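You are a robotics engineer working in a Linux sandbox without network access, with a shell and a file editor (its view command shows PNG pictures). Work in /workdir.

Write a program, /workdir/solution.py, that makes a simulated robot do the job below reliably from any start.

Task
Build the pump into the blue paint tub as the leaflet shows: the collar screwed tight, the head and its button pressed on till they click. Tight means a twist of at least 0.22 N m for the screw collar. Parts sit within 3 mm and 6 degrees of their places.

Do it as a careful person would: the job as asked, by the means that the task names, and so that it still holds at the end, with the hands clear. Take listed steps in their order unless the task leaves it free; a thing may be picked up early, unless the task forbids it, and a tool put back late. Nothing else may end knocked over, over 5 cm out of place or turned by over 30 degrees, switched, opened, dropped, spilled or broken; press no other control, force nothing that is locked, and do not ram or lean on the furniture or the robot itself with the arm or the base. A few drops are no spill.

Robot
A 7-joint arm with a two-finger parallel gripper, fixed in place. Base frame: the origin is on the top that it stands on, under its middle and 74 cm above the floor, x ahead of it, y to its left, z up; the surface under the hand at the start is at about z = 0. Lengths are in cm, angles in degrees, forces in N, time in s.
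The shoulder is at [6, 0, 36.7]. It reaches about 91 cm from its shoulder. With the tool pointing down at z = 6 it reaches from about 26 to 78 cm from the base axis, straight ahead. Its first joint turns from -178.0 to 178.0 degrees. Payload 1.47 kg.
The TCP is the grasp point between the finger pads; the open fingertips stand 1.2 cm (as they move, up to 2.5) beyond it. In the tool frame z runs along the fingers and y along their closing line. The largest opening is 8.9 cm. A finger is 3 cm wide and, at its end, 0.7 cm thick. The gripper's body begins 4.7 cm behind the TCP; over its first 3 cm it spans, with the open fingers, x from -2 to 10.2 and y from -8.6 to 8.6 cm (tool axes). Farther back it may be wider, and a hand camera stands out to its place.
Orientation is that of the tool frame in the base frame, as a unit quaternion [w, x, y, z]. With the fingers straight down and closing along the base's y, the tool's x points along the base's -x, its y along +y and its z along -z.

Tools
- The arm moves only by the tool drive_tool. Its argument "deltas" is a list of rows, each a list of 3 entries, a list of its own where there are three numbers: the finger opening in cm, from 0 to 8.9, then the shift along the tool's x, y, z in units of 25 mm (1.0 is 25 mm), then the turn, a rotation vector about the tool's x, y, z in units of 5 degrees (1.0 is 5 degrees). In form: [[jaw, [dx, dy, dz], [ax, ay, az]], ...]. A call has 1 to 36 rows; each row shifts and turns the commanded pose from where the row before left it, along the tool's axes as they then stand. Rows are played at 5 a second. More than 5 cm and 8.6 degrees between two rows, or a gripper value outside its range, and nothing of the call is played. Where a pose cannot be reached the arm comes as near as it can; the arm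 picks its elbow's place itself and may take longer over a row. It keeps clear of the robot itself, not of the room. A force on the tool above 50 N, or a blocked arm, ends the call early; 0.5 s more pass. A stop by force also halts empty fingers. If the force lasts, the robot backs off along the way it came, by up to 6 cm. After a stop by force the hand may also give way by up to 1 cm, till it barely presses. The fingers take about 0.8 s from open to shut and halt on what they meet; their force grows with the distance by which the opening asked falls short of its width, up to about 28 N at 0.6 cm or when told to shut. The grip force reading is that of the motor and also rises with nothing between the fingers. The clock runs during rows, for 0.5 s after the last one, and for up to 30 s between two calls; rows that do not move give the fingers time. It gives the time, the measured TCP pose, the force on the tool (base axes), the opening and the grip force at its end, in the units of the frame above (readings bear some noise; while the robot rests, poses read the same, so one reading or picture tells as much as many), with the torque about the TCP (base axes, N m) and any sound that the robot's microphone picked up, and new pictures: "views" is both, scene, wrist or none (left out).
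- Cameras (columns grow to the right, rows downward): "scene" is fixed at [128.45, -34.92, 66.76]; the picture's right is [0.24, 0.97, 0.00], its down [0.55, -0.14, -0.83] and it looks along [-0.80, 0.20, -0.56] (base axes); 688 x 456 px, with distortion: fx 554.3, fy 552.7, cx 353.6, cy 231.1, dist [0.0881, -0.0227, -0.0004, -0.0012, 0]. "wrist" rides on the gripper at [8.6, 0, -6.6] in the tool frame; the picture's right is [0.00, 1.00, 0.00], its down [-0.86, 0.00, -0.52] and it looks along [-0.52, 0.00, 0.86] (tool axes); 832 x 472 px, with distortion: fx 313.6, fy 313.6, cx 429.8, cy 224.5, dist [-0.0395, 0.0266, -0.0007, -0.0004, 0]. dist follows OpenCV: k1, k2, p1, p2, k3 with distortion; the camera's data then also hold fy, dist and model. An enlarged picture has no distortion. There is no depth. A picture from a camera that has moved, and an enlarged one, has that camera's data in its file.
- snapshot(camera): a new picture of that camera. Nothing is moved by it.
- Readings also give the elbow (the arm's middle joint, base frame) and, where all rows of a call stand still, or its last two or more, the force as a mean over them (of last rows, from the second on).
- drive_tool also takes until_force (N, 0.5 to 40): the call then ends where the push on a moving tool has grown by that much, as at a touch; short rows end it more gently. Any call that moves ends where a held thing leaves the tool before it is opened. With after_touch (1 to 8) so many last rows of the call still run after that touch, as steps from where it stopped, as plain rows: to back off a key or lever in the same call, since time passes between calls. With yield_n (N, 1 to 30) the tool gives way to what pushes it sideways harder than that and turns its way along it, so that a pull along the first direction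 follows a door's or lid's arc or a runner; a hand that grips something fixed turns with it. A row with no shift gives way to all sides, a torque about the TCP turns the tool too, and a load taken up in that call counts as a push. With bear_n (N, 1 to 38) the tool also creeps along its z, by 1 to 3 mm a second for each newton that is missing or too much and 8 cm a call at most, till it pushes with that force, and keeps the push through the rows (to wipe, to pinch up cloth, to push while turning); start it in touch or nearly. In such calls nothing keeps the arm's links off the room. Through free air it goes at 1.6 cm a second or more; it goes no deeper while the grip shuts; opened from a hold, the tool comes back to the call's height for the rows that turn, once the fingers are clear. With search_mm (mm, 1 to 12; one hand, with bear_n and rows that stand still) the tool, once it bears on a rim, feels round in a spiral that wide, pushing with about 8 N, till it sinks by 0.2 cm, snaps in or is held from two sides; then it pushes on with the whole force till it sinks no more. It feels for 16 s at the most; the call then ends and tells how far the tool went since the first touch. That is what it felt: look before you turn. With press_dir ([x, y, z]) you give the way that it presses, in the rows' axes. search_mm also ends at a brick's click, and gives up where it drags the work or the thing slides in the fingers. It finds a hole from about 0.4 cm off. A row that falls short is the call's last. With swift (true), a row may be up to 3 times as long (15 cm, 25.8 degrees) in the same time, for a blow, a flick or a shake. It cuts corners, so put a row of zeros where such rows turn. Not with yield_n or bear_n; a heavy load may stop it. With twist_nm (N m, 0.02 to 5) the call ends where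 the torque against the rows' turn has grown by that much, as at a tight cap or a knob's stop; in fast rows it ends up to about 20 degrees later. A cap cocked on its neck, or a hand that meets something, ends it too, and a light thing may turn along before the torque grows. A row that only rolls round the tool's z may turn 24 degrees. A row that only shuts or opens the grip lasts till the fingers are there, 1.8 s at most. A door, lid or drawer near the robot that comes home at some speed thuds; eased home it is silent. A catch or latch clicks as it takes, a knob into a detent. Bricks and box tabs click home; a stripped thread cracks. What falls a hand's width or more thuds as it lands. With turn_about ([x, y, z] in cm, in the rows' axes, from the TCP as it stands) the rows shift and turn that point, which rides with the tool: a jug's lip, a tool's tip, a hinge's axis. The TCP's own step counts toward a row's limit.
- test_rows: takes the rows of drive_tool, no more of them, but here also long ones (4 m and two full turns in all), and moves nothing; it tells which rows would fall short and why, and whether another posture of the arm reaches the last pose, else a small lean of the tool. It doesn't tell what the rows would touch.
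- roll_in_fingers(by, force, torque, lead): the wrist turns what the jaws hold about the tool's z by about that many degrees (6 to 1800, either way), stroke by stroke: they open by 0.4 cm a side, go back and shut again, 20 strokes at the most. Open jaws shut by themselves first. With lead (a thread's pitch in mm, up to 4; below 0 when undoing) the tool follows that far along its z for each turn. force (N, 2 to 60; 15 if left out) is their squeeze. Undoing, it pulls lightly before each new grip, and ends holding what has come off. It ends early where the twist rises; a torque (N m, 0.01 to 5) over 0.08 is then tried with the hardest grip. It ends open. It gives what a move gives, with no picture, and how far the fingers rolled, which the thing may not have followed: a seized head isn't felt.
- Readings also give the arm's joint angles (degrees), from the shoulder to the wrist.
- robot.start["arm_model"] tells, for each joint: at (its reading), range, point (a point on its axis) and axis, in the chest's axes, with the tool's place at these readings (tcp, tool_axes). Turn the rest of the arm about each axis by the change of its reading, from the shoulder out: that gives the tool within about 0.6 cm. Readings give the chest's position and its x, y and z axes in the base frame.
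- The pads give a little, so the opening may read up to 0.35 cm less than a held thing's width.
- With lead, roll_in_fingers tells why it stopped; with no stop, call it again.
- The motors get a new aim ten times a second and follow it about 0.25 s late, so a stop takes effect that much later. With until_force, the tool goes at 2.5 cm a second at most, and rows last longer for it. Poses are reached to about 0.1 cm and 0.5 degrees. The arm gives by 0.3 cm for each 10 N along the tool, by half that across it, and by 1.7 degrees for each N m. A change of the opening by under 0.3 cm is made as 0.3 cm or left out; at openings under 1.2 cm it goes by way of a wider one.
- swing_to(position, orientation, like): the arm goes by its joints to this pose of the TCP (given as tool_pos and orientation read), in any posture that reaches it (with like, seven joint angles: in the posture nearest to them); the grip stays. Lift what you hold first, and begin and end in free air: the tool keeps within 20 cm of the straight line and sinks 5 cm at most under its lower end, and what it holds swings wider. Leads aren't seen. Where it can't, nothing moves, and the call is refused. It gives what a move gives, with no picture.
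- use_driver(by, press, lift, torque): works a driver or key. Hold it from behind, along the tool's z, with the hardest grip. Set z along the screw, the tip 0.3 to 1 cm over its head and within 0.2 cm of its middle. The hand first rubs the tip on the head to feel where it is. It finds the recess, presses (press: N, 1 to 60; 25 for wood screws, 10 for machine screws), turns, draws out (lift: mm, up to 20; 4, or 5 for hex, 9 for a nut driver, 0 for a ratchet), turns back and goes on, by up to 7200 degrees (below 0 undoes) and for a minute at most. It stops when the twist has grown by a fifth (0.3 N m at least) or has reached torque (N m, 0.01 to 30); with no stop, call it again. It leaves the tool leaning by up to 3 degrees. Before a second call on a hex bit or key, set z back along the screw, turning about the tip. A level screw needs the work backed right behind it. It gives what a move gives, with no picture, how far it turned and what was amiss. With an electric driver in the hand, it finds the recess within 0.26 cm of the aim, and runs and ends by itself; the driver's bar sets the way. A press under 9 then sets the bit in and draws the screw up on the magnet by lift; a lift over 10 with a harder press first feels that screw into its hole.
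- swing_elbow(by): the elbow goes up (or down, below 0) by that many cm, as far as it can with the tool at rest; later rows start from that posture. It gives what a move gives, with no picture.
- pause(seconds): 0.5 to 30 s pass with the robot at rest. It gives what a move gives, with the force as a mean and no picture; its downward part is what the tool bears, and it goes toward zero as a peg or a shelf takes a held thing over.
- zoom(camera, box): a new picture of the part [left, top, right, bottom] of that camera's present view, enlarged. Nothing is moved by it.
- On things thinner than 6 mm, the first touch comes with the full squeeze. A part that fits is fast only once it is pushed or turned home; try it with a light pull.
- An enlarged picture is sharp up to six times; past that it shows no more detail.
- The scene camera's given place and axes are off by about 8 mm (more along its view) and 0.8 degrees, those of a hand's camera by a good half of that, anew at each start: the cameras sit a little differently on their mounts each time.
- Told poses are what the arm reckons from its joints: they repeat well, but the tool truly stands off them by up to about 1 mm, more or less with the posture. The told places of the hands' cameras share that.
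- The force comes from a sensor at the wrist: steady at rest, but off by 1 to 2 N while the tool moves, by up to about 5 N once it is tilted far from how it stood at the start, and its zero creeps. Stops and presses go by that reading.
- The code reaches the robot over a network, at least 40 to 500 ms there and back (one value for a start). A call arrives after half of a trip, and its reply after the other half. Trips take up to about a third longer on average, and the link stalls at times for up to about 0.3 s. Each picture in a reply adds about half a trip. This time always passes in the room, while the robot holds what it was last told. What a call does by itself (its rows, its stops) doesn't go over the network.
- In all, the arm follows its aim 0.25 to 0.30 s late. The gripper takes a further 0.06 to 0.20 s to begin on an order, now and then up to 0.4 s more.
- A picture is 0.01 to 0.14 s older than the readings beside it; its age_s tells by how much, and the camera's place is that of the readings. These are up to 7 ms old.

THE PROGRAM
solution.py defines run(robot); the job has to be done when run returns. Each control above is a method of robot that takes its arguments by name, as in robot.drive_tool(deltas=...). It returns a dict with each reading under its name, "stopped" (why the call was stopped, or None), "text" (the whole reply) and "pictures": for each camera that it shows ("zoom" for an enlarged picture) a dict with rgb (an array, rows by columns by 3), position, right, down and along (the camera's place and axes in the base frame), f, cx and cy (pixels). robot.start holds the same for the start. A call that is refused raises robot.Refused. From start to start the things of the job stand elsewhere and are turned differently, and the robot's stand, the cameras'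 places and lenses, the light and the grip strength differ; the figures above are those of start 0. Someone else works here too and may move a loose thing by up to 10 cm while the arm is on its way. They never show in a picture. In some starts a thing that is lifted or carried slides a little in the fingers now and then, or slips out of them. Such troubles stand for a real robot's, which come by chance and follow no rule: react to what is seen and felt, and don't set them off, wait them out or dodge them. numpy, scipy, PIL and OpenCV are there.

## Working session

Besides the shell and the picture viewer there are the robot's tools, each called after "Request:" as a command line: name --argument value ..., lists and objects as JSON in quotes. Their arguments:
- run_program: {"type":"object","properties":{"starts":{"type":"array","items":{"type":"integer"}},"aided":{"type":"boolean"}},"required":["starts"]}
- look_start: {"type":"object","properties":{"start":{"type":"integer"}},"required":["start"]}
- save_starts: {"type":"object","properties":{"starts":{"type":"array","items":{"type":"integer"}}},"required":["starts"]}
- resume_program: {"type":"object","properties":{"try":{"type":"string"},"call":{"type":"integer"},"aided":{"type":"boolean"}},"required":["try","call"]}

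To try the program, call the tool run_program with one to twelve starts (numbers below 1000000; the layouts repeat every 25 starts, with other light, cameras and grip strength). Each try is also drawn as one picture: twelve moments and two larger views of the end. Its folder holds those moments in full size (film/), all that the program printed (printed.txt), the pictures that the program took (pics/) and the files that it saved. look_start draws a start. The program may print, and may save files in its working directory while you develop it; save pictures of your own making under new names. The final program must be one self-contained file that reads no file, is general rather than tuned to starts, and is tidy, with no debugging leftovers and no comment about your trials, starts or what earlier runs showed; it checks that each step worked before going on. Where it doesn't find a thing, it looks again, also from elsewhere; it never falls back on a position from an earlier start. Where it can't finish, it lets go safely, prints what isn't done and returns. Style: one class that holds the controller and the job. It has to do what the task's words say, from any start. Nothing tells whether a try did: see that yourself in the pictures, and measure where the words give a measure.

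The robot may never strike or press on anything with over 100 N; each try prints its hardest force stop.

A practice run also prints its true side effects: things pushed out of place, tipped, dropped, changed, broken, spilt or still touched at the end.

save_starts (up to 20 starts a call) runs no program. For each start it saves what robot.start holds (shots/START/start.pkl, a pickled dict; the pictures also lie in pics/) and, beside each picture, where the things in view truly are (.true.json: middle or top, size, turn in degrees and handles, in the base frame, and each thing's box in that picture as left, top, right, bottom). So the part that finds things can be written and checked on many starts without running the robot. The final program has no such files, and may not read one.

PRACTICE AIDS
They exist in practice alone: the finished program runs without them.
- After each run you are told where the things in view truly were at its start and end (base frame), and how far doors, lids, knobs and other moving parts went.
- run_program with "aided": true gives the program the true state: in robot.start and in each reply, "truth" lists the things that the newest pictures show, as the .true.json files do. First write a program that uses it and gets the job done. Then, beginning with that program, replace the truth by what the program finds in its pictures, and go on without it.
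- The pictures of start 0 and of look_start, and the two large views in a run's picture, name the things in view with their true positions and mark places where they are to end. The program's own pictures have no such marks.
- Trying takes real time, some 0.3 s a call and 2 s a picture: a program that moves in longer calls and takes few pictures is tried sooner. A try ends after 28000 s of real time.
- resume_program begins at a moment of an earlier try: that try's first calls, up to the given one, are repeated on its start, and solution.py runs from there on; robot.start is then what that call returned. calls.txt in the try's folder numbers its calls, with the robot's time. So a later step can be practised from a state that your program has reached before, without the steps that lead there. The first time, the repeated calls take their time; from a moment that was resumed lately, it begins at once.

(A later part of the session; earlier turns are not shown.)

```bash
cd /workdir/dev; cat p2_shapes.py p3_class.py p4_arm.py
```

```text
def lathe(profile, frame=None, smooth=()):
    """A solid of revolution from its (radius, height) outline; smooth lists corners that show no edge."""
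    profile = np.array(profile, float)
    size = np.round((profile.max(0) + [1, 2]) / GRAIN).astype(int)
    inside = np.zeros(size[::-1], np.uint8)
    cv2.fillPoly(inside, [np.round((profile + [0, 1]) / GRAIN * 16).astype(np.int32)], 1, shift=4)
    depth = cv2.distanceTransform(1 - inside, cv2.DIST_L2, 5) - cv2.distanceTransform(inside, cv2.DIST_L2, 5)
    return dict(profile=profile, smooth=smooth, depth=depth * GRAIN, frame=pose() if frame is None else frame)


def rod(radius, length, frame):
    return lathe([(0, 0), (radius, 0), (radius, length), (0, length)], frame)


def prism(section, half):
    """A convex (y, z) outline, counterclockwise, drawn out from x = -half to half."""
    section = np.array(section, float)
    side = unit(np.roll(section, -1, 0) - section)
    return dict(section=section, half=half, normals=side[:, ::-1] * [1, -1], frame=pose())


def slab(half, y_from, y_to, z_from, z_to):
    return prism([(y_from, z_from), (y_to, z_from), (y_to, z_to), (y_from, z_to)], half)


def tube(outer, inner, length, y):
    return lathe([(0, 0), (outer, 0), (outer, length), (inner, length), (inner, 0.1), (0, 0.1)], pose((0, y, PLATE)))


GRAIN = 0.025
PLATE = 0.8
ON_PEG = 3.95
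SHAPES = {
    "tub": [lathe([(0, 0), (7, 0), (7, 11.2), (6.4, 12.3), (2.15, 13.2), (2.15, 15), (1.65, 15), (1.65, 2), (0, 2)],
                  smooth=(1, 4, 7))],
    "barrel": [lathe([(0, 0), (0.48, 0), (0.6, 0.25), (0.6, 4.45), (1.1, 4.95), (1.1, 6.05), (1.45, 6.65),
                      (1.45, 13.48), (2.1, 13.48), (2.1, 13.9), (1.3, 13.9), (1.14, 13.7), (1.14, 7), (0, 7)],
                     smooth=(2, 12))],
    "ball": [lathe([(0.65 * np.sin(a), 0.65 - 0.65 * np.cos(a)) for a in np.linspace(0, np.pi, 13)])],
    "spring": [lathe([(0.82, 0), (1.02, 0), (1.02, 3.92), (0.82, 3.92), (0.82, 0)], smooth=(0, 4))],
    "piston": [lathe([(0, 0), (0.95, 0), (1.1, 0.15), (1.1, 1.45), (0.6, 1.45), (0.6, 8.35), (0.45, 8.53), (0, 8.53)],
                     smooth=(1, 4, 5))],
    "bush": [lathe([(0.65, 0), (0.97, 0), (1.14, 0.25), (1.14, 1.2), (1.85, 1.2), (1.85, 2), (0.65, 2), (0.65, 0)],
                   smooth=(2, 7))],
    "collar": [lathe([(2.25, 0), (2.7, 0), (2.7, 3), (0.74, 3), (0.74, 2.7), (2.25, 2.7), (2.25, 0)],
                     smooth=(4, 5, 6))],
    "sleeve": [lathe([(0.67, 0), (1.2, 0), (1.2, 2.6), (0.67, 2.6), (0.67, 0)], smooth=(4,))],
    "head": [lathe([(0, 1.4), (0.65, 1.4), (0.65, 0), (1.2, 0), (1.2, 1.8), (1.9, 1.8), (1.9, 3.6), (1.02, 3.6),
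                    (1.02, 2.9), (0, 2.9)], smooth=(1, 8)),
             rod(0.5, 5.47, pose((1.5, 0, 2.47), (0, 94.1, 0))), rod(0.5, 1.5, pose((6.96, 0, 2.08), (0, 145, 0)))],
    "button": [lathe([(0, 0), (0.95, 0), (0.95, 0.7), (1.5, 0.7), (1.5, 1.41), (1.2, 1.7), (0, 1.7)])],
    "well rack": [slab(3.5, -11.5, 11.5, 0, PLATE), tube(1.15, 0.7, 4.0, 8), tube(1.7, 1.25, 1.2, 0),
                  tube(0.9, 0.4, 0.7, -8)],
    "peg rack": [slab(3.5, -11.5, 11.5, 0, PLATE), rod(0.55, 4.5, pose((0, 8, PLATE))),
                 rod(0.55, 1.2, pose((0, 0, PLATE))), rod(0.75, 1.2, pose((0, -8, PLATE)))],
    "leaflet": [prism([(-9.65, 0.3), (-9.15, 0), (5.9, 26.2), (5.4, 26.5)], 21), slab(21, -9, 9.65, 0, 0.3)],
    "wall": [slab(150, 9.65, 60, -1, 150)],
    "stand": [slab(14.5, -15, 21.5, 7, 10), rod(12, 7, pose()), rod(3.5, 90, pose((-10, 16.6, 10)))],
    "column": [rod(7.5, 33, pose((6, 0, 10)))],
}
RACKS = ("well rack", "peg rack")
STEPS = ("barrel", "ball", "spring", "piston", "bush", "collar", "sleeve", "head", "button")
# For each part: its width where it is gripped, the heights between which it has that width, the heights between
# which the fingers have to stay, and the height above which they have to stay for it to go into its place.
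GRIPS = {
    "barrel": (2.9, (6.65, 13.48), (-99, 13.3), 8.0),
    "ball": (1.3, (0.55, 0.75), (-99, 99), 0.0),
    "spring": (2.04, (0, 3.92), (-99, 99), 1.6),
    "piston": (1.2, (1.45, 8.35), (1.6, 99), 4.0),
    "bush": (3.7, (1.2, 2.0), (-99, 99), 0.8),
    "collar": (5.4, (0, 3.0), (-99, 99), 0.8),
    "sleeve": (2.4, (0, 2.6), (-99, 99), 0.5),
    "head": (3.8, (1.8, 3.6), (-99, 99), 1.0),
    "button": (3.0, (0.7, 1.41), (-99, 99), 0.78),
}
# For each part: the height at which it comes to rest when put in, that of the rim under the fingers, and that of
# the top of what is built by then.
LEVELS = {
    "barrel": (1.52, 15.0, 15.0), "ball": (6.65, 15.45, 15.45), "spring": (8.55, 15.45, 15.45),
    "piston": (12.5, 15.45, 15.45), "bush": (14.22, 15.45, 21.05), "collar": (14.6, 13.3, 21.05),
    "sleeve": (16.6, 16.6, 21.05), "head": (20.1, 19.2, 21.05), "button": (22.6, 23.2, 23.25),
}
FASTENED = {"collar": 13.6, "head": 19.6, "button": 22.5}
# For the parts that end deep in the barrel: the radii and the height at which they show from above.
IN_BORE = {"ball": ((0.3, 0.4, 0.5), 7.3), "spring": ((0.95, 1.0, 1.05), 8.55)}
MOUTH = 15.45
PITCH = 0.4
ATTEMPTS = 7
LABEL_HALF = 84
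TIGHT = 0.3
HARDEST = 45
SPREAD = 1.6
RISE = 6.0
HOVER = 2.0
CRAMPED = (7.5, (0, -12, 12, -22, 22))
STILL = np.zeros((2, 3))
DRAWN_IN = (-28, 0, 116, 0, 92)
# Colours as ranges of red and of blue against green, and of lightness: logarithms, with the table's wood as zero.
COLOURS = {
    "wood": ((-0.09, 0.1), (-0.17, 0.14), (-1, 1)),
    "white": ((-0.34, -0.08), (0.2, 0.58), (-0.15, 3)),
    "paper": ((-0.4, -0.05), (0.2, 0.7), (-0.6, 3)),
    "grey": ((-0.34, -0.1), (0.25, 0.62), (-0.7, 0.15)),
    "black": ((-0.4, 0.15), (-0.2, 0.65), (-6, -0.47)),
    "steel": ((-0.32, -0.04), (0.12, 0.55), (-6, 3)),
    "blue": ((-3, -0.1), (0.65, 4), (-6, 3)),
    "red": ((0.4, 4), (-2, 2), (-6, 3)),
    "yellow": ((-0.15, 0.25), (-5, -0.3), (-1, 3)),
    "green": ((-1.5, -0.42), (0.05, 0.6), (-2, 3)),
}
# For each thing: its colour, its thickness, and the angles of its axis from the vertical at which it can rest.
LOOKS = {
    "tub": ("blue", 12, (0,)), "well rack": ("green", 7, (0,)), "head": ("white", 3.8, (0, 90, 180, 270)),
    "peg rack": ("green", 7, (0,)), "barrel": ("white", 2.9, (84.6,)), "collar": ("black", 5, (0, 90, 180)),
    "bush": ("grey", 3.5, (0, 53, 180)), "piston": ("yellow", 1.6, (0, 94)), "sleeve": ("red", 2.4, (0, 90)),
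    "button": ("blue", 2.8, (0, 180)), "spring": ("steel", 2.2, (0, 90)), "ball": ("steel", 1.3, (0,)),
}


class Setback(Exception):
    """A step went wrong in a way that a new look and a new attempt may mend."""


class PumpBuilder:
    """Finds the parts, moves the arm and builds the pump."""

    def __init__(self, robot):
        self.robot = robot
        self.model = {key: np.array(value, float) for key, value in robot.start["arm_model"].items()}
        self.chest = pose(robot.start["chest position"])
        self.mounts = {"wrist": pose(), "scene": pose()}  # how each camera sits off its told pose
        self.things = {"stand": pose(), "column": pose()}  # the map: each known thing's pose
        self.lost = {}  # where a part that is not on the map was last
        self.overviews, self.sights = [], []  # pictures of the table, and of the part that is to be picked
        self.table = np.zeros((0, 3))  # places on the table that are well inside its edges
        self.label = 0.0  # the heading of the middle of the tub's label
        self.built = ["tub"]
        self.held, self.hold, self.width = None, pose(), 0.0  # the part in the fingers, its pose there, their gap
        self.tried = []  # the tool poses in which the present part has been approached
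        self.near_seat = self.clicked = False
        self.zero = np.zeros(3)
        self.note(robot.start)
        self.opening = min(self.reading["gripper_width"], 8.9)
        self.cameras = {camera: self.view_of(camera, picture) for camera, picture in robot.start["pictures"].items()}
        self.cameras["wrist"]["told"] = np.linalg.inv(self.tool) @ self.cameras["wrist"]["told"]

    # The arm's geometry

    def chain(self, angles):
        """For sets of joint angles: the tool's pose, and a point on each joint's axis and that axis."""
        frame = np.tile(self.chest, (len(angles), 1, 1))
        points, axes = [], []
        for point, axis, change in zip(self.model["point"], unit(self.model["axis"]), (angles - self.model["at"]).T):
            points.append(frame[:, :3, :3] @ point + frame[:, :3, 3])
            axes.append(frame[:, :3, :3] @ axis)
            frame = frame @ pose(point, np.outer(change, axis)) @ pose(-point)
        tool = pose(self.model["tcp"])
        tool[:3, :3] = Rotation.from_matrix(self.model["tool_axes"].T).as_matrix()
        return frame @ tool, np.stack(points, 1), np.stack(axes, 1)

    def postures(self, frames, seed=None):
        """Joint angles for tool poses, with the elbow up, and for each a cost that is infinite if out of reach."""
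        low, high = (self.model["range"] + [8, -8]).T
        low[3] = 34
        if seed is None:
            swivel = heading(frames[:, :3, 3] - 25 * frames[:, :3, 2] - self.model["point"][0])
            roll = wrapped(swivel - heading(frames[:, :3, 1]) - 90)
            seed = np.c_[swivel, np.tile([20, 0, 100, 0, 60], (len(frames), 1)), roll]
        angles = np.broadcast_to(seed, (len(frames), 7)).astype(float)
        for _ in range(16):
            tool, points, axes = self.chain(angles)
            miss = np.c_[frames[:, :3, 3] - tool[:, :3, 3], 0.4 * turn_between(tool, frames)]
            effect = np.concatenate([np.radians(np.cross(axes, tool[:, None, :3, 3] - points)), 0.4 * axes], 2)
            back = np.clip(angles, low, high) - angles
            stiffness = np.where(back != 0, 1.0, 2e-4)
            stiffness[:, 2], back[:, 2] = 2e-4, -angles[:, 2]
            system = effect @ np.swapaxes(effect, 1, 2) + stiffness[:, None] * np.eye(7)
            step = np.linalg.solve(system, effect @ miss[..., None] + (stiffness * back)[..., None])[..., 0]
            angles = angles + step / np.maximum(1, abs(step).max(1, keepdims=True) / 25)
        reached = (np.linalg.norm(miss, axis=1) < 0.3) & np.all((angles > low - 3) & (angles < high + 3), 1)
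        strain = (np.maximum(0, 1 - np.minimum(angles - low, high - angles) / 25) ** 2).sum(1)
        strain += (angles[:, 2] / 40) ** 2 + 0.3 * (angles[:, 4] / 90) ** 2 + 0.2 * (angles[:, 6] / 180) ** 2
        return angles, np.where(reached, strain, np.inf)

    @staticmethod
    def hand_spheres(opening):
        """Spheres (x, y, z, radius in the tool frame) that fill the fingers, the gripper and its camera."""
        tip, half = fingertip(opening), opening / 2
        pivot, root = np.array([3.5, -9.1]), np.array([half + 2.6, tip - 6.1])
        knuckle = pivot + 0.6 * (root - pivot) + 1.2 * unit(root - pivot)[::-1] * [1, -1]
        side = [(x, half + 0.35, tip - 0.35, 0.35) for x in (-1.15, -0.4, 0.4, 1.15)]
        side += [(x, half + 0.65, tip - back, 0.65) for x in (-0.85, 0, 0.85) for back in (1.2, 2.2, 3.2)]
        side += [(0, half + 1.3, tip - 4.7, 1.3), (0, *(root + [0.2, -0.6]), 1.5), (0, *knuckle, 1.7),
                 (0, 3, -7.8, 2.9), (0, 1.7, -11.5, 4.1), (-4.2, 1, -10.6, 2.6), (0, 4.5, -17, 3.3)]
        body = [(0, 0, -7.4, 2.7), (9.4, 0, -7.8, 2.9), (6, 0, -11, 2.4), (0, 0, -17, 5.2), (0, 0, -24, 6)]
        return np.vstack([side, np.array(side) * [1, -1, 1, 1], body])

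    def shape_of(self, name):
        return self.placed(SHAPES[name], self.things[name])

    def room(self, centres, radii, skip=()):
        """For each set of spheres, the least gap to the table and the things on it (8 cm at the most)."""
        gap = np.minimum(centres[..., 2] - radii, 8.0)
        gap[(gap > 0.1) & (gap < 1.5)] = 1.5
        for name, frame in self.things.items():
            if name not in skip and name != self.held:
                centre, size = self.middle(SHAPES[name])
                local = (centres - frame[:3, 3]) @ frame[:3, :3]
                near = np.linalg.norm(local - centre, axis=-1) - size - radii < gap
                reach = np.broadcast_to(radii, gap.shape)[near] + (0.4 if name in ("leaflet", "wall", "stand") else 0)
                gap[near] = np.minimum(gap[near], self.distance(SHAPES[name], local[near]) - reach)
        return gap.min(-1)

    def hand_room(self, frames, opening, skip=()):
        spheres = self.hand_spheres(opening)
        return self.room(moved(frames, spheres[:, :3]), spheres[:, 3], skip)

    def arm_room(self, angles):
        """The gap between the arm's links in these postures and all else."""
        _, shoulder, _, elbow, forearm, _, wrist = np.moveaxis(self.chain(angles)[1], 1, 0)
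        centres = [shoulder + k * (elbow - shoulder) for k in (0.6, 0.8)]
        centres += [elbow + k * (forearm - elbow) for k in (0, 0.2, 0.4, 0.6, 0.8, 1)] + [wrist]
        return self.room(np.stack(centres, 1), 7.0, skip=["column"])

    def part_room(self, name, frames, skip=()):
        """The gap between a part at these poses and all else."""
        rings = [self.skin(piece, 8) for piece in SHAPES[name]]
        points = np.vstack([np.vstack([ring, (ring[1:] + ring[:-1]) / 2]).reshape(-1, 3) for ring in rings])
        return self.room(moved(frames, points), 0.0, (name, *skip))

    def path_room(self, angles):
        """The gap that the arm, the hand and what it holds have in these postures."""
        frames = self.chain(angles)[0]
        gap = np.minimum(self.hand_room(frames, self.opening), self.arm_room(angles) + 1.5)
        return np.minimum(gap, self.part_room(self.held, frames @ self.hold)) if self.held else gap

    # Moving

    def note(self, reply):
        """Takes in the readings of a reply."""
        self.reading = reply
        self.angles = np.array(reply["joint angles"], float)
        self.tool = pose(reply["tool_pos"])
        self.tool[:3, :3] = Rotation.from_quat(np.roll(reply["orientation"], -1)).as_matrix()
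        self.clicked |= any(word in str(reply.get("heard")) for word in ("snap", "click"))
        if self.held:
            self.things[self.held] = self.tool @ self.hold
        return reply

    def drive(self, rows, **stops):
        """Plays rows of (shift, turn) in the tool's axes; tells whether something stopped them."""
        deltas = [[self.opening, (shift / 2.5).tolist(), (turn / 5).tolist()] for shift, turn in np.array(rows, float)]
        self.note(self.robot.drive_tool(deltas=deltas, **stops))
        self.check_hold()
        return bool(self.reading["stopped"])

    def check_hold(self):
        if self.held and abs(self.reading["gripper_width"] - self.width) > 0.4:
            raise Setback(f"the {self.held} slipped in the fingers or out of them")

    def glide(self, target, speed=10, **stops):
        """Moves the tool in a straight line at a speed (cm/s); tells whether something stopped it."""
        shift, turn = target[:3, 3] - self.tool[:3, 3], turn_between(self.tool, target)
        count = int(np.ceil(max(np.linalg.norm(shift) / (speed / 5), np.linalg.norm(turn) / 7, 0.1)))
        axes = (pose(turn=np.outer(np.arange(count) / count, turn)) @ self.tool)[:, :3, :3]
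        rows = np.array([shift, turn]) @ axes / count
        return any(self.drive(rows[first:first + 36], **stops) for first in range(0, count, 36))

    def settle(self, target):
        """Moves the tool to a pose and takes up what is left; tells whether something stopped it."""
        for _ in range(3):
            off = np.linalg.norm(target[:3, 3] - self.tool[:3, 3]), np.linalg.norm(turn_between(self.tool, target))
            if off[0] < 0.04 and off[1] < 0.3:
                break
            if self.glide(target):
                return True
        return False

    def set_fingers(self, opening):
        self.opening = float(np.clip(opening, 0, 8.9))
        self.drive([STILL, STILL])

    def ways_out(self, angles):
        """Ways from a posture into free air, as lists of postures: none, up, back, aside, and with the arm drawn in."""
        def lifted(start, by):
            return start + by * np.array([0, -1, 0, 0, 0, np.cos(np.radians(start[4])), 0])

        tool = self.chain(angles[None])[0][0]
        shifts = np.vstack([10 * UP, -12 * tool[:3, 2], 5 * level(np.arange(0, 360, 45.0)) + 4 * UP])
        above, behind, *around = self.postures(pose(shifts) @ tool, angles)[0]
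        halfway = (angles + around) / 2
        aside = around[np.argmax(self.path_room(np.array(around)) + 2 * self.path_room(halfway))]
        drawn_in = np.r_[angles[0], DRAWN_IN, angles[6]]
        ways = [[], [lifted(angles, 10)], [lifted(angles, 22)], [above], [behind], [aside], [lifted(angles, 38)],
                [above, lifted(above, 22)], [aside, lifted(aside, 22)], [behind, drawn_in], [above, drawn_in],
                [aside, drawn_in]]
        low, high = self.model["range"].T
        return [way for way in ways if all(np.all((stop > low + 1) & (stop < high - 1)) for stop in way)]

    def route(self, goal):
        """Postures on a clear way to a posture: straight by the joints, or with the arm raised in between."""
        ends = np.array([self.angles, goal])
        tips, room_at_ends = self.chain(ends)[0][:, :3, 3], self.path_room(ends)

        @functools.lru_cache(None)
        def leg(start, end):
            path = np.linspace(start, end, int(abs(np.subtract(end, start)).max() / 2.5) + 3)
            return self.path_room(path), np.linalg.norm(self.chain(path)[0][:, None, :3, 3] - tips, axis=2)

        pairs = itertools.product(enumerate(self.ways_out(self.angles)), enumerate(self.ways_out(goal)))
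        routes = [away + back[::-1] + [goal] for (_, away), (_, back) in sorted(pairs, key=lambda two: two[0][0] + two[1][0])]
        for margin, growth in ((2.5, 0.1), (1.2, 0.03), (0.5, 0.0)):
            for stops in routes:
                legs = (leg(tuple(start), tuple(end)) for start, end in zip([self.angles] + stops, stops))
                if all(np.all(room > np.minimum(margin, (room_at_ends - 0.2 + growth * apart).min(1))) for room, apart in legs):
                    return stops
        return None

    def swing(self, stops, target):
        """Swings the arm through free air by these postures, to end at a pose; tells whether it took the moves."""
        legs = [np.linspace(a, b, int(abs(b - a)[:6].max() / 70) + 2)[1:] for a, b in zip([self.angles] + stops, stops)]
        path = np.vstack(legs)
        for angles, frame in zip(path, [*self.chain(path)[0][:-1], target]):
            turn = np.roll(Rotation.from_matrix(frame[:3, :3]).as_quat(), 1)
            try:
                self.note(self.robot.swing_to(position=frame[:3, 3].tolist(), orientation=turn.tolist(),
                                              like=angles.tolist()))
            except self.robot.Refused:
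                return False
            if self.reading["stopped"]:
                raise Setback(f"the arm was stopped on its way ({self.reading['stopped']})")
        self.note(self.robot.pause(seconds=0.5))
        self.check_hold()
        return True

    def travel_to_best(self, frames, angles, cost):
        """Takes the tool to the cheapest of some poses that it has a clear way to."""
        for index in np.argsort(cost)[:min(8, np.isfinite(cost).sum())]:
            stops = self.route(angles[index])
            if stops and self.swing(stops, frames[index]):
                return
        raise Setback("no clear way for the arm")

    def travel(self, target, angles):
        self.travel_to_best([target], [angles], np.zeros(1))
```

```bash
cd /workdir/dev; cat p5_see.py p5_spot.py
```

```text
    # Shapes

    @staticmethod
    def distance(shape, points):
        """The distance of points (in the shape's frame) from the shape; below 0 inside it."""
        least = np.inf
        for piece in shape:
            local = (points - piece["frame"][:3, 3]) @ piece["frame"][:3, :3]
            if "profile" in piece:
                cell = np.stack([local[..., 2] + 1, np.hypot(local[..., 0], local[..., 1])], -1) / GRAIN
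                nearest = np.clip(cell + 0.5, 0, np.array(piece["depth"].shape) - 1).astype(int)
                beyond = np.maximum(np.linalg.norm(cell - nearest, axis=-1) - 1, 0)
                gap = piece["depth"][nearest[..., 0], nearest[..., 1]] + 0.9 * GRAIN * beyond
            else:
                across = (local[..., 1:] @ piece["normals"].T - (piece["section"] * piece["normals"]).sum(1)).max(-1)
                along = abs(local[..., 0]) - piece["half"]
                gap = np.where((across > 0) & (along > 0), np.hypot(across, along), np.maximum(across, along))
            least = np.minimum(least, gap)
        return least

    @staticmethod
    def placed(shape, frame):
        return [dict(piece, frame=frame @ piece["frame"]) for piece in shape]

    @staticmethod
    def skin(piece, count=24):
        """Rings of points round a piece, one ring for each corner of its outline (prisms: one ring in all)."""
        if "profile" in piece:
            angle = np.linspace(0, 2 * np.pi, count, endpoint=False)
            radius, height = piece["profile"].T[:, :, None]
            rings = np.stack([radius * np.cos(angle), radius * np.sin(angle), height + 0 * angle], -1)
        else:
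            rings = np.array([[(x, y, z) for y, z in piece["section"]] for x in (-piece["half"], piece["half"])])
        return moved(piece["frame"], rings)

    def middle(self, shape):
        """The centre and the radius of a ball round the shape."""
        points = np.vstack([self.skin(piece, 8).reshape(-1, 3) for piece in shape])
        centre = (points.min(0) + points.max(0)) / 2
        return centre, np.linalg.norm(points - centre, axis=1).max()

    def centre_of(self, name, frame=None):
        return moved(self.things[name] if frame is None else frame, self.middle(SHAPES[name])[0])[0]

    def top_of(self, name):
        return self.skin(SHAPES[name][0])[..., 2].max()

    def outline(self, shape, eye, screens=()):
        """Points on the edges of a placed shape that an eye sees past the screens, and the edges' directions."""
        points, ways = [], []

        def line(frame, start, end, gap):
            count = int(np.clip(np.linalg.norm(end - start) / gap, 2, 40))
            points.append(moved(frame, start + np.outer((np.arange(count) + 0.5) / count, end - start)))
            ways.append(np.tile(frame[:3, :3] @ unit(end - start), (count, 1)))

        def circle(frame, radius, height):
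            angle = np.linspace(0, 2 * np.pi, int(np.clip(30 * radius, 24, 90)), endpoint=False)
            points.append(moved(frame, level_ring(angle) * radius + UP * height))
            ways.append(level_ring(angle + np.pi / 2) @ frame[:3, :3].T)

        def level_ring(angle):
            return np.stack([np.cos(angle), np.sin(angle), 0 * angle], -1)

        for piece in shape:
            frame = piece["frame"]
            if "section" in piece:
                left, right = self.skin(dict(piece, frame=pose()))
                for k in range(len(left)):
                    for start, end in ((left[k], right[k]), (left[k], left[k - 1]), (right[k], right[k - 1])):
                        if np.linalg.norm(end - start) > 1:
                            line(frame, start, end, 0.6)
            elif piece["profile"] is SHAPES["ball"][0]["profile"]:
                centre = moved(frame, 0.65 * UP)[0]
                circle(self.pointing(centre, eye - centre), 0.65, 0.02)
            else:
                x, y, z = (eye - frame[:3, 3]) @ frame[:3, :3]
                profile = piece["profile"]
                for k, (radius, height) in enumerate(profile):
                    if radius > 0 and k not in piece["smooth"]:
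                        circle(frame, radius, height)
                    out, rise = profile[min(k + 1, len(profile) - 1)] - profile[k]
                    grazing = (rise * radius + out * (z - height)) / (rise * np.hypot(x, y) + 1e-9)
                    if rise > 0.2 and abs(grazing) < 1:
                        for way in level_ring(np.arctan2(y, x) + np.array([1, -1]) * np.arccos(grazing)):
                            line(frame, way * radius + UP * height, way * (radius + out) + UP * (height + rise), 0.2)
        points, ways = np.vstack(points), np.vstack(ways)
        rays = unit(eye - points)[:, None]
        near = points[:, None] + rays * np.r_[0.08:1:0.08, 1:4:0.2, 4:16:0.6][:, None]
        seen = self.distance(shape, near).min(1) > -0.03
        seen &= ~self.blocked(screens, points, eye)
        return points[seen], ways[seen]

    def blocked(self, screens, points, eyes):
        """Which of the lines of sight from points to eyes pass through one of the screens."""
        points, eyes = np.broadcast_arrays(points, eyes)
        length = 0.93 * np.linalg.norm(eyes - points, axis=1)
        ways, hidden = unit(eyes - points), np.zeros(len(points), bool)
        for piece in screens:
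            frame = piece["frame"]
            if "profile" in piece:
                size = piece["profile"].max(0) * [1, 0.5]
                offset = moved(frame, size[1] * UP) - points
                near = np.linalg.norm(np.cross(offset, ways), axis=1) < np.hypot(*size)
                steps = (offset * ways).sum(1)[near, None] + np.linspace(-1, 1, 40) * np.hypot(*size)
                along = points[near, None] + ways[near, None] * steps.clip(0.08, length[near, None])[..., None]
                hidden[near] |= self.distance([piece], along).min(1) < -0.03
            else:
                normals = np.vstack([np.insert(piece["normals"], 0, 0, 1), [[1, 0, 0], [-1, 0, 0]]]) @ frame[:3, :3].T
                limits = np.r_[(piece["section"] * piece["normals"]).sum(1), piece["half"], piece["half"]] - 0.03
                rates = ways @ normals.T + 1e-9
                cuts = (limits - (points - frame[:3, 3]) @ normals.T) / rates
                entry = np.where(rates < 0, cuts, 0.08).max(1)
                hidden |= entry < np.where(rates > 0, cuts, length[:, None]).min(1)
        return hidden

    @staticmethod
    def pointing(origin, axis):
        """A frame with its z along the axis and its x level."""
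        axis = unit(axis)
        side = unit(np.cross(UP, axis)) if abs(axis[2]) < 0.99999 else np.array([1.0, 0, 0])
        frame = pose(origin)
        frame[:3, :3] = np.stack([side, np.cross(axis, side), axis], 1)
        return frame

    # Pictures

    def view_of(self, camera, picture):
        left, _, right = np.linalg.svd(np.array([picture["right"], picture["down"], picture["along"]]).T)
        told = pose(picture["position"])
        told[:3, :3] = left @ right
        smooth = cv2.GaussianBlur(np.asarray(picture["rgb"], np.float32), (0, 0), 0.9)
        return dict(camera=camera, told=told, f=picture["f"], centre=np.array([picture["cx"], picture["cy"]]),
                    rgb=smooth, tone=np.sqrt(smooth + 8) * 24, hand=[])

    def lens(self, view):
        return view["told"] @ self.mounts[view["camera"]]

    def project(self, view, points):
        lens = self.lens(view)
        local = (points - lens[:3, 3]) @ lens[:3, :3]
        return local[..., :2] / np.maximum(local[..., 2:], 0.5) * view["f"] + view["centre"]

    def cast(self, view, pixels, height):
        """Where the rays through pixels meet the level plane at a height."""
        lens = self.lens(view)
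        flat = (np.asarray(pixels, float) - view["centre"]) / view["f"]
        rays = flat @ lens[:3, :2].T + lens[:3, 2]
        return lens[:3, 3] + rays * (height - lens[2, 3]) / np.minimum(rays[..., 2:], -1e-3)

    def scale(self, view, point):
        """Pixels to the cm at a point."""
        lens = self.lens(view)
        return view["f"] / max((point - lens[:3, 3]) @ lens[:3, 2], 0.5)

    @staticmethod
    def sample(image, pixels):
        pixels = np.asarray(pixels, np.float32)
        return cv2.remap(image, pixels[..., 0], pixels[..., 1], cv2.INTER_LINEAR, borderMode=cv2.BORDER_REPLICATE)

    @staticmethod
    def within(view, pixels, border=3):
        return np.all((pixels > border) & (pixels < np.array(view["rgb"].shape[1::-1]) - 1 - border), -1)

    def silhouette(self, view, shape, size=None, origin=(0, 0)):
        """The pixels that a placed shape covers."""
        mask = np.zeros(size or view["rgb"].shape[:2], np.uint8)
        lens = self.lens(view)
        for piece in shape:
            rings = self.skin(piece)
            for pair in zip(rings, rings[1:]):
                points = np.vstack(pair)
                depth = (points - lens[:3, 3]) @ lens[:3, 2] - 1
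                ahead, behind = points[depth > 0], points[depth <= 0]
                if len(ahead) and len(behind):
                    share = depth[depth > 0, None] / (depth[depth > 0, None] - depth[depth <= 0])
                    cuts = ahead[:, None] + (behind - ahead[:, None]) * share[..., None]
                    ahead = np.vstack([ahead, cuts.reshape(-1, 3)])
                if len(ahead):
                    corners = np.round((self.project(view, ahead) - origin) * 8).astype(np.int32)
                    cv2.fillConvexPoly(mask, cv2.convexHull(corners), 1, shift=3)
        return mask > 0

    def edge_points(self, view, shape, screens):
        """The shape's edge points in a picture: in space, in pixels, and their normals in pixels."""
        points, ways = self.outline(shape, self.lens(view)[:3, 3], [*screens, *view["hand"]])
        pixels = self.project(view, points)
        along = unit(self.project(view, points + 0.01 * ways) - pixels)
        keep = self.within(view, pixels)
        return points[keep], pixels[keep], along[keep, ::-1] * [1, -1]

    def nearest_edges(self, view, pixels, normals, reach):
        """How far along each normal the picture has an edge, and how plain that edge is (0 to 1)."""
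        steps = np.arange(-reach - 1.5, reach + 1.51, 0.5)
        line = pixels[:, None] + normals[:, None] * steps[:, None]
        side = normals[:, None, ::-1] * [1.5, -1.5]
        tones = sum(self.sample(view["tone"], line + k * side) for k in (-1, 0, 1)) / 3
        slope, steps = np.linalg.norm(tones[:, 2:] - tones[:, :-2], axis=2), steps[2:-2]
        before, here, after = slope[:, :-2], slope[:, 1:-1], slope[:, 2:]
        merit = np.sqrt(here) * ((here >= before) & (here >= after)) * np.exp(-0.6 * (steps / reach) ** 2)
        best = np.arange(len(pixels)), merit.argmax(1)
        bend = np.minimum(before[best] - 2 * here[best] + after[best], -1e-6)
        offset = steps[best[1]] + np.clip(0.25 * (before[best] - after[best]) / bend, -0.5, 0.5)
        return offset, np.clip((here[best] - 2.5) / 5, 0, 1) * (merit[best] > 0)

    def best_shift(self, view, pixels, normals, reach):
        """The shift (pixels) that lays the edge points best on the picture's edges."""
        step = max(1.0, reach / 14)
        tone = cv2.GaussianBlur(view["tone"], (0, 0), 0.6 * step)
        slopes = [cv2.Sobel(tone, cv2.CV_32F, *order) * step / 8 for order in ((1, 0), (0, 1))]
        span = np.arange(-np.ceil(reach / step), np.ceil(reach / step) + 1) * step
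        shifts = np.array([s for s in itertools.product(span, span) if np.hypot(*s) <= reach + step])
        thin = slice(None, None, len(pixels) // 200 + 1)
        spots = pixels[thin, None] + shifts
        across = sum(self.sample(slope, spots) * normals[thin, k, None, None] for k, slope in enumerate(slopes))
        return shifts[np.tanh(np.linalg.norm(across, axis=2) / 14).mean(0).argmax()]

    def fit(self, shape, frame, views, play, slack=0.5, screens=(), axes=np.eye(3), mount_play=None):
        """Lays a shape on the edges in the views, from a guess at its pose.

        play tells how far the guess may be off in its three shifts and three turns (along axes), and slack how far
        off it may look in a picture. With mount_play the camera's mount is corrected too.
        """
        own_centre = self.middle(shape)[0]
        weight = 1 / np.r_[play, np.zeros(6) if mount_play is None else mount_play].clip(1e-5) ** 2
        total = np.zeros(12)
        for reach in ([None] if slack else []) + [0.25, 0.15, 0.08, 0.05, 0.04]:
            centre = moved(frame, own_centre)[0]
            rows, misses, trusts = [], [], []
            for view in views:
                points, pixels, normals = self.edge_points(view, self.placed(shape, frame), screens)
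                if len(points) < 8:
                    continue
                lens, scale = self.lens(view), self.scale(view, centre)
                if reach is None:
                    offset, trust = normals @ self.best_shift(view, pixels, normals, slack * scale), np.ones(len(points))
                else:
                    offset, trust = self.nearest_edges(view, pixels, normals, max(2.0, reach * scale))
                local = (points - lens[:3, 3]) @ lens[:3, :3]
                pull = np.c_[normals, -(normals * local[:, :2]).sum(1) / local[:, 2]] * view["f"] / local[:, 2:] / scale
                push = pull @ lens[:3, :3].T
                rows.append(np.c_[push @ axes, np.radians(np.cross(points - centre, push)) @ axes,
                                  -pull, -np.radians(np.cross(local, pull))])
                misses.append(offset / scale)
                trusts.append(trust)
            if not rows:
                break
            rows, misses, trusts = np.vstack(rows), np.concatenate(misses), np.concatenate(trusts)
            step = np.zeros(12)
            for round_ in range(5):
                width = (reach or 1) * (1 if round_ == 0 else 0.35)
                trust = trusts / (1 + ((misses - rows @ step) / width) ** 2) / (0.04 + (reach or 0.3) / 2) ** 2
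                step = np.linalg.solve((rows.T * trust) @ rows + np.diag(weight), rows.T @ (trust * misses) - weight * total)
            total += step
            frame = pose(centre + axes @ step[:3], axes @ step[3:6]) @ pose(-centre) @ frame
            if mount_play is not None:
                self.mounts[views[0]["camera"]] = self.mounts[views[0]["camera"]] @ pose(step[6:9], step[9:])
        return frame

    def support(self, shape, frame, views, screens=()):
        """The share of a shape's edges that the pictures show where it is thought to be."""
        hits = [np.zeros(4)]
        for view in views:
            points, pixels, normals = self.edge_points(view, self.placed(shape, frame), screens)
            if len(points):
                scale = self.scale(view, points.mean(0))
                offset, trust = self.nearest_edges(view, pixels, normals, max(2.0, 0.06 * scale))
                hits.append(trust * (abs(offset) < max(1.0, 0.04 * scale)))
        return float(np.concatenate(hits).mean())

    # Finding things

    @staticmethod
    def tints(view):
        """Each pixel's colour and lightness against those of the table's wood."""
        if "tints" not in view:
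            red, green, blue = np.moveaxis(np.log(view["rgb"] + 6), 2, 0)
            tints = np.stack([red - green - 0.21, blue - green + 0.45, green - np.median(green)], -1)
            for spread in (0.2, 0.1):
                wood = (abs(tints[..., 0]) < 0.6 * spread) & (abs(tints[..., 1]) < spread)
                tints -= np.median(tints[wood], 0) if wood.mean() > 0.03 else 0
            wood &= tints[..., 2] > -0.6
            small = cv2.resize(np.dstack([tints[..., 2] * wood, wood]).astype(np.float32), None, fx=1 / 8, fy=1 / 8,
                               interpolation=cv2.INTER_AREA)
            around = cv2.resize(cv2.GaussianBlur(small, (0, 0), 4), wood.shape[::-1])
            tints[..., 2] -= around[..., 0] / (around[..., 1] + 0.02)
            view["tints"] = tints
        return view["tints"]

    def likeness(self, view, colour):
        if colour not in view:
            low, high = np.array(COLOURS[colour], np.float32).T
            inside = np.minimum(self.tints(view) - low, high - self.tints(view)).min(-1)
            view[colour] = np.clip(inside / 0.06 + 0.5, 0, 1).astype(np.float32)
        return view[colour]

    def ground(self, view):
        return np.maximum(self.likeness(view, "wood"), self.likeness(view, "green"))

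    def lowest(self, name, frame):
        return min(moved(frame, self.skin(piece).reshape(-1, 3))[:, 2].min() for piece in SHAPES[name])

    def rests(self, name):
        """The poses in which a thing can rest at the origin, but for a turn about the vertical."""
        frames = [pose(turn=(lean, 0, 0)) for lean in LOOKS[name][2]]
        frames = [raised(frame, -self.lowest(name, frame)) for frame in frames]
        return frames + [pose(ON_PEG * UP, (0, 3, 0))] * (name == "head")

    def spot(self, name, view, known):
        """Likely poses of a thing in one picture, as (score, pose), from its colour and its outline."""
        colour, thickness, _ = LOOKS[name]
        shape = SHAPES[name]
        centre, size = self.middle(shape)
        height, width = view["rgb"].shape[:2]
        scale = self.scale(view, self.cast(view, (width / 2, height / 2), centre[2]))
        shrink = min(1.0, max(9 / thickness, 18 / size) / scale)
        open_ = ~self.silhouette(view, known + view["hand"])
        like = self.likeness(view, colour)
        ground = self.ground(view) * (1 - like)
        layers = np.dstack([like, 1 - 0.5 * ground - 0.5 * (1 - like), like * 0 + 1]) * open_[..., None]
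        layers = cv2.resize(layers, None, fx=shrink, fy=shrink, interpolation=cv2.INTER_AREA)
        small = dict(view, f=view["f"] * shrink, centre=(view["centre"] + 0.5) * shrink - 0.5)
        blur = 0.3 * thickness * scale * shrink
        blob = cv2.GaussianBlur(layers[..., 0], (0, 0), blur)
        blob *= cv2.GaussianBlur(layers[..., 2] - layers[..., 1], (0, 0), 3 * blur) + 0.1
        peaks = np.argwhere((blob == cv2.dilate(blob, np.ones((int(4 * blur) | 1,) * 2))) & (blob > 0.12))
        found = []
        for row, column in sorted(peaks, key=lambda peak: -blob[tuple(peak)])[:6]:
            for rest in self.rests(name):
                def trial(yaw, rest=rest, pixel=(column, row)):
                    return *self.match(shape, spin(yaw) @ rest, small, layers, np.array(pixel)), yaw
                if len(shape) == 1 and abs(rest[2, 2]) > 0.999:
                    found.append(trial(0.0)[:2])
                    continue
                coarse = sorted(map(trial, np.arange(0, 360, 20.0)), key=lambda each: -each[0])
                for best in coarse[:2] if coarse[0][0] > 0.2 else []:
                    for step in (8, 4, 2):
                        pixel = np.round(self.project(small, moved(best[1], centre))[0]).astype(int)
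                        best = max((trial(best[2] + k * step, rest, pixel) for k in (-1, 0, 1)), key=lambda each: each[0])
                    found.append(best[:2])
        return sorted((each for each in found if each[0] > 0.25), key=lambda each: -each[0])

    def match(self, shape, frame, view, layers, pixel):
        """Slides a shape's silhouette about a pixel to where its colour fills it and the table surrounds it."""
        centre, size = self.middle(shape)
        centre = moved(frame, centre)[0]
        there = self.cast(view, pixel, centre[2])
        if np.hypot(*there[:2]) > 130:
            return 0.0, frame
        frame = pose(there - centre) @ frame
        half = int(1.25 * size * self.scale(view, there)) + 4
        play = half * 2 // 3
        mask = self.silhouette(view, self.placed(shape, frame), (2 * half + 1,) * 2, pixel - half).astype(np.float32)
        band = cv2.dilate(mask, np.ones((7, 7))) - cv2.dilate(mask, np.ones((3, 3)))
        shift = np.float32([[1, 0, half + play - pixel[0]], [0, 1, half + play - pixel[1]]])
        like, other, seen = cv2.split(cv2.warpAffine(layers, shift, (2 * (half + play) + 1,) * 2))

        def mean(layer, region, least):
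            total, count = (cv2.matchTemplate(image, region, cv2.TM_CCORR) for image in (layer, seen))
            return total / np.maximum(count, least * region.sum() + 1e-6)

        score = mean(like, mask, 0.8) + mean(seen - other, band, 0.6) - 1
        best = np.array(np.unravel_index(score.argmax(), score.shape)[::-1])
        return float(score.max()), pose(self.cast(view, pixel + best - play, centre[2]) - there) @ frame

    def grounded(self, name, frame, view):
        """A guess at the table's height, slid along the line of sight onto a rack's plate if one is under it."""
        centre = moved(frame, self.middle(SHAPES[name])[0])[0]
        way = self.lens(view)[:3, 3] - centre
        shift = way * PLATE / way[2]
        racks = [self.things[rack] for rack in RACKS if rack in self.things]
        if name in STEPS and self.lowest(name, frame) < 1 and any(
                np.all(abs((centre + shift - rack[:3, 3]) @ rack[:3, :2]) < [3.5, 11.5]) for rack in racks):
            return pose(shift) @ frame
        return frame

    @staticmethod
    def play_of(name, frame):
        """How far a resting thing's first guess may be off, in its three shifts and three turns."""
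        if name not in STEPS:
            return [1, 1, 0.02, 0, 0, 0 if name == "tub" else 5]
        standing = lean_of(frame) % 179.9 < 0.2 and name != "head"
        if standing:
            return [1, 1, 0.2 if name == "ball" else 0.04, 0, 0, 0]
        return [1, 1, 0.05 if name == "spring" else 0.3, 3, 3, 8]

    def screens(self, *skip):
        return [piece for name in self.things if name not in (*skip, "wall", "column") for piece in self.shape_of(name)]

    def sees(self, view, point, border=3):
        lens = self.lens(view)
        return self.within(view, self.project(view, point), border) & ((point - lens[:3, 3]) @ lens[:3, 2] > 1)

    def doubt(self, name, frame, views):
        """How much of the level round a thing shows neither the table nor a rack, as beyond the table's edge."""
        radius = self.middle(SHAPES[name])[1] + 1
        ring = self.centre_of(name, frame) * [1, 1, 0] + radius * level(np.arange(0, 360, 10.0))
        screens, shares = self.screens(name, *RACKS) + self.placed(SHAPES[name], frame), [np.ones(4)]
        for view in views:
            open_ = self.sees(view, ring) & ~self.blocked(screens + view["hand"], ring, self.lens(view)[:3, 3])
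            shares.append(self.sample(self.ground(view), self.project(view, ring[None]))[0, open_])
        return max(0.0, 0.9 - np.concatenate(shares).mean()) * (name in STEPS)

    def coloured(self, name, frame, views):
        """How much of a part's surface, as far as it would show, has the part's colour in the best of the views."""
        shape, shares = self.placed(SHAPES[name], frame), [0.0]
        rings = self.skin(shape[0])
        points = np.vstack([rings[:-1] + k * (rings[1:] - rings[:-1]) for k in (0.3, 0.5, 0.7)]).reshape(-1, 3)
        for view in views:
            screens = [*shape, *self.screens(name), *view["hand"]]
            shown = self.sees(view, points) & ~self.blocked(screens, points, self.lens(view)[:3, 3])
            like = self.sample(self.likeness(view, LOOKS[name][0]), self.project(view, points[None]))[0, shown]
            shares.append(like.sum() / max(len(like), 20))
        return max(shares)

    def find(self, name, views, hints=()):
        """The likely poses of a thing in some pictures, as (score, pose), best first; hints are poses to try too."""
        known, screens = self.screens(name, *(RACKS if name in STEPS else ())), self.screens(name)
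        guesses = [(score, self.grounded(name, frame, view))
                   for view in views for score, frame in self.spot(name, view, known)[:6]]
        found, tried = [], []
        for score, frame in sorted(guesses + [(0.5, hint) for hint in hints], key=lambda guess: -guess[0]):
            if len(tried) < 8 and all(abs(frame - other).max() > 0.3 for other in tried):
                tried.append(frame)
                showing = [view for view in views if self.sees(view, frame[:3, 3], -30)]
                frame = self.fit(SHAPES[name], frame, showing, self.play_of(name, frame), 0.6, screens)
                shown = self.support(SHAPES[name], frame, showing, screens)
                found.append((0.5 * score + shown - 1.2 * self.doubt(name, frame, showing), frame))
        return sorted(found, key=lambda each: -each[0])

    def pin_down(self, name, frame, view, others):
        """Lays a resting part on a close view, with its depth from other views too; gives its pose and support."""
        shape, screens, play = SHAPES[name], self.screens(name), self.play_of(name, frame)
        best = None, -1.0
        for views in ([view], [view, *others], [view, *others]):
            frame = self.fit(shape, frame, views, play, 0.5, screens)
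            frame = raised(frame, max(0.0, -0.1 - self.lowest(name, frame)))
            near = self.fit(shape, frame, [view], np.minimum(play, [0.2, 0.2, 0.02, 0.3, 0.3, 1]), 0.2, screens)
            shown = self.support(shape, near, [view], screens)
            if shown > best[1] - 0.08:
                best = near, shown
        if name == "spring" and best[1] < 0.72:  # its coils can be taken for its ends
            centre, shifts = self.centre_of(name, best[0]), np.linspace(-0.8, 0.8, 5)
            x, y, yaw = grid(shifts, shifts, [0, -7, 7] if play[5] else [0])
            for start in pose(centre + np.c_[x, y, 0 * x], np.outer(yaw, UP)) @ pose(-centre) @ best[0]:
                near = self.fit(shape, start, [view], np.minimum(play, [0.3, 0.3, 0.02, 1, 1, 4]), 0, screens)
                best = max(best, (near, self.support(shape, near, [view], screens)), key=lambda each: each[1])
        return best

    def find_leaflet(self, views, guess, spans):
        """Lays the leaflet's border and its blue prints on the pictures, in ever finer steps; gives score and pose."""
        def face(across, up):
            return np.stack(np.broadcast_arrays(across, -9.65 + 0.498 * up, 0.3 + 0.867 * up), -1).reshape(-1, 3)

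        def border(out):
            return np.vstack([face(np.linspace(-19, 19, 8), np.array([[-out], [30.2 + out]])),
                              face(np.array([[-21 - out], [21 + out]]), np.linspace(2, 28, 6))])

        frames, prints = guess[None], face(np.array([-15.1, 5.2, 13.4, 16.8]), np.array([23.5, 3.5, 4.8, 4.8]))
        for span, step, turn, notch in spans:
            shifts, turns = np.arange(-span, span + 0.01, step), np.arange(-turn, turn + 0.01, notch)
            x, y, yaw = grid(shifts, shifts, turns)
            frames = (frames[:, None] @ pose(np.c_[x, y, 0 * x], np.outer(yaw, UP))).reshape(-1, 4, 4)
            score = np.zeros(len(frames))
            for view in views:
                eye, blur = self.lens(view)[:3, 3], 0.3 * step * self.scale(view, guess[:3, 3] + 13 * UP)
                facing = ((eye - frames[:, :3, 3]) * (frames[:, :3, :3] @ [0, -0.867, 0.498])).sum(1) > 20
                inset = max(0.3, 0.6 * step)
                for colour, points, weight in (("paper", border(-inset), 1), ("paper", border(inset), -1),
                                               ("blue", prints, 0.7 * (step > 0.9))):
                    layer = cv2.GaussianBlur(self.likeness(view, colour), (0, 0), np.clip(blur, 0.5, 12))
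                    pixels = self.project(view, moved(frames, points))
                    columns, rows = np.moveaxis(np.clip(pixels, 0, np.array(layer.shape[::-1]) - 1).astype(int), -1, 0)
                    score += weight * facing * ((layer[rows, columns] - 0.5) * self.within(view, pixels)).mean(1)
            frames, best = frames[np.argsort(-score)[:6]], score.max()
        return best, frames[0]
```

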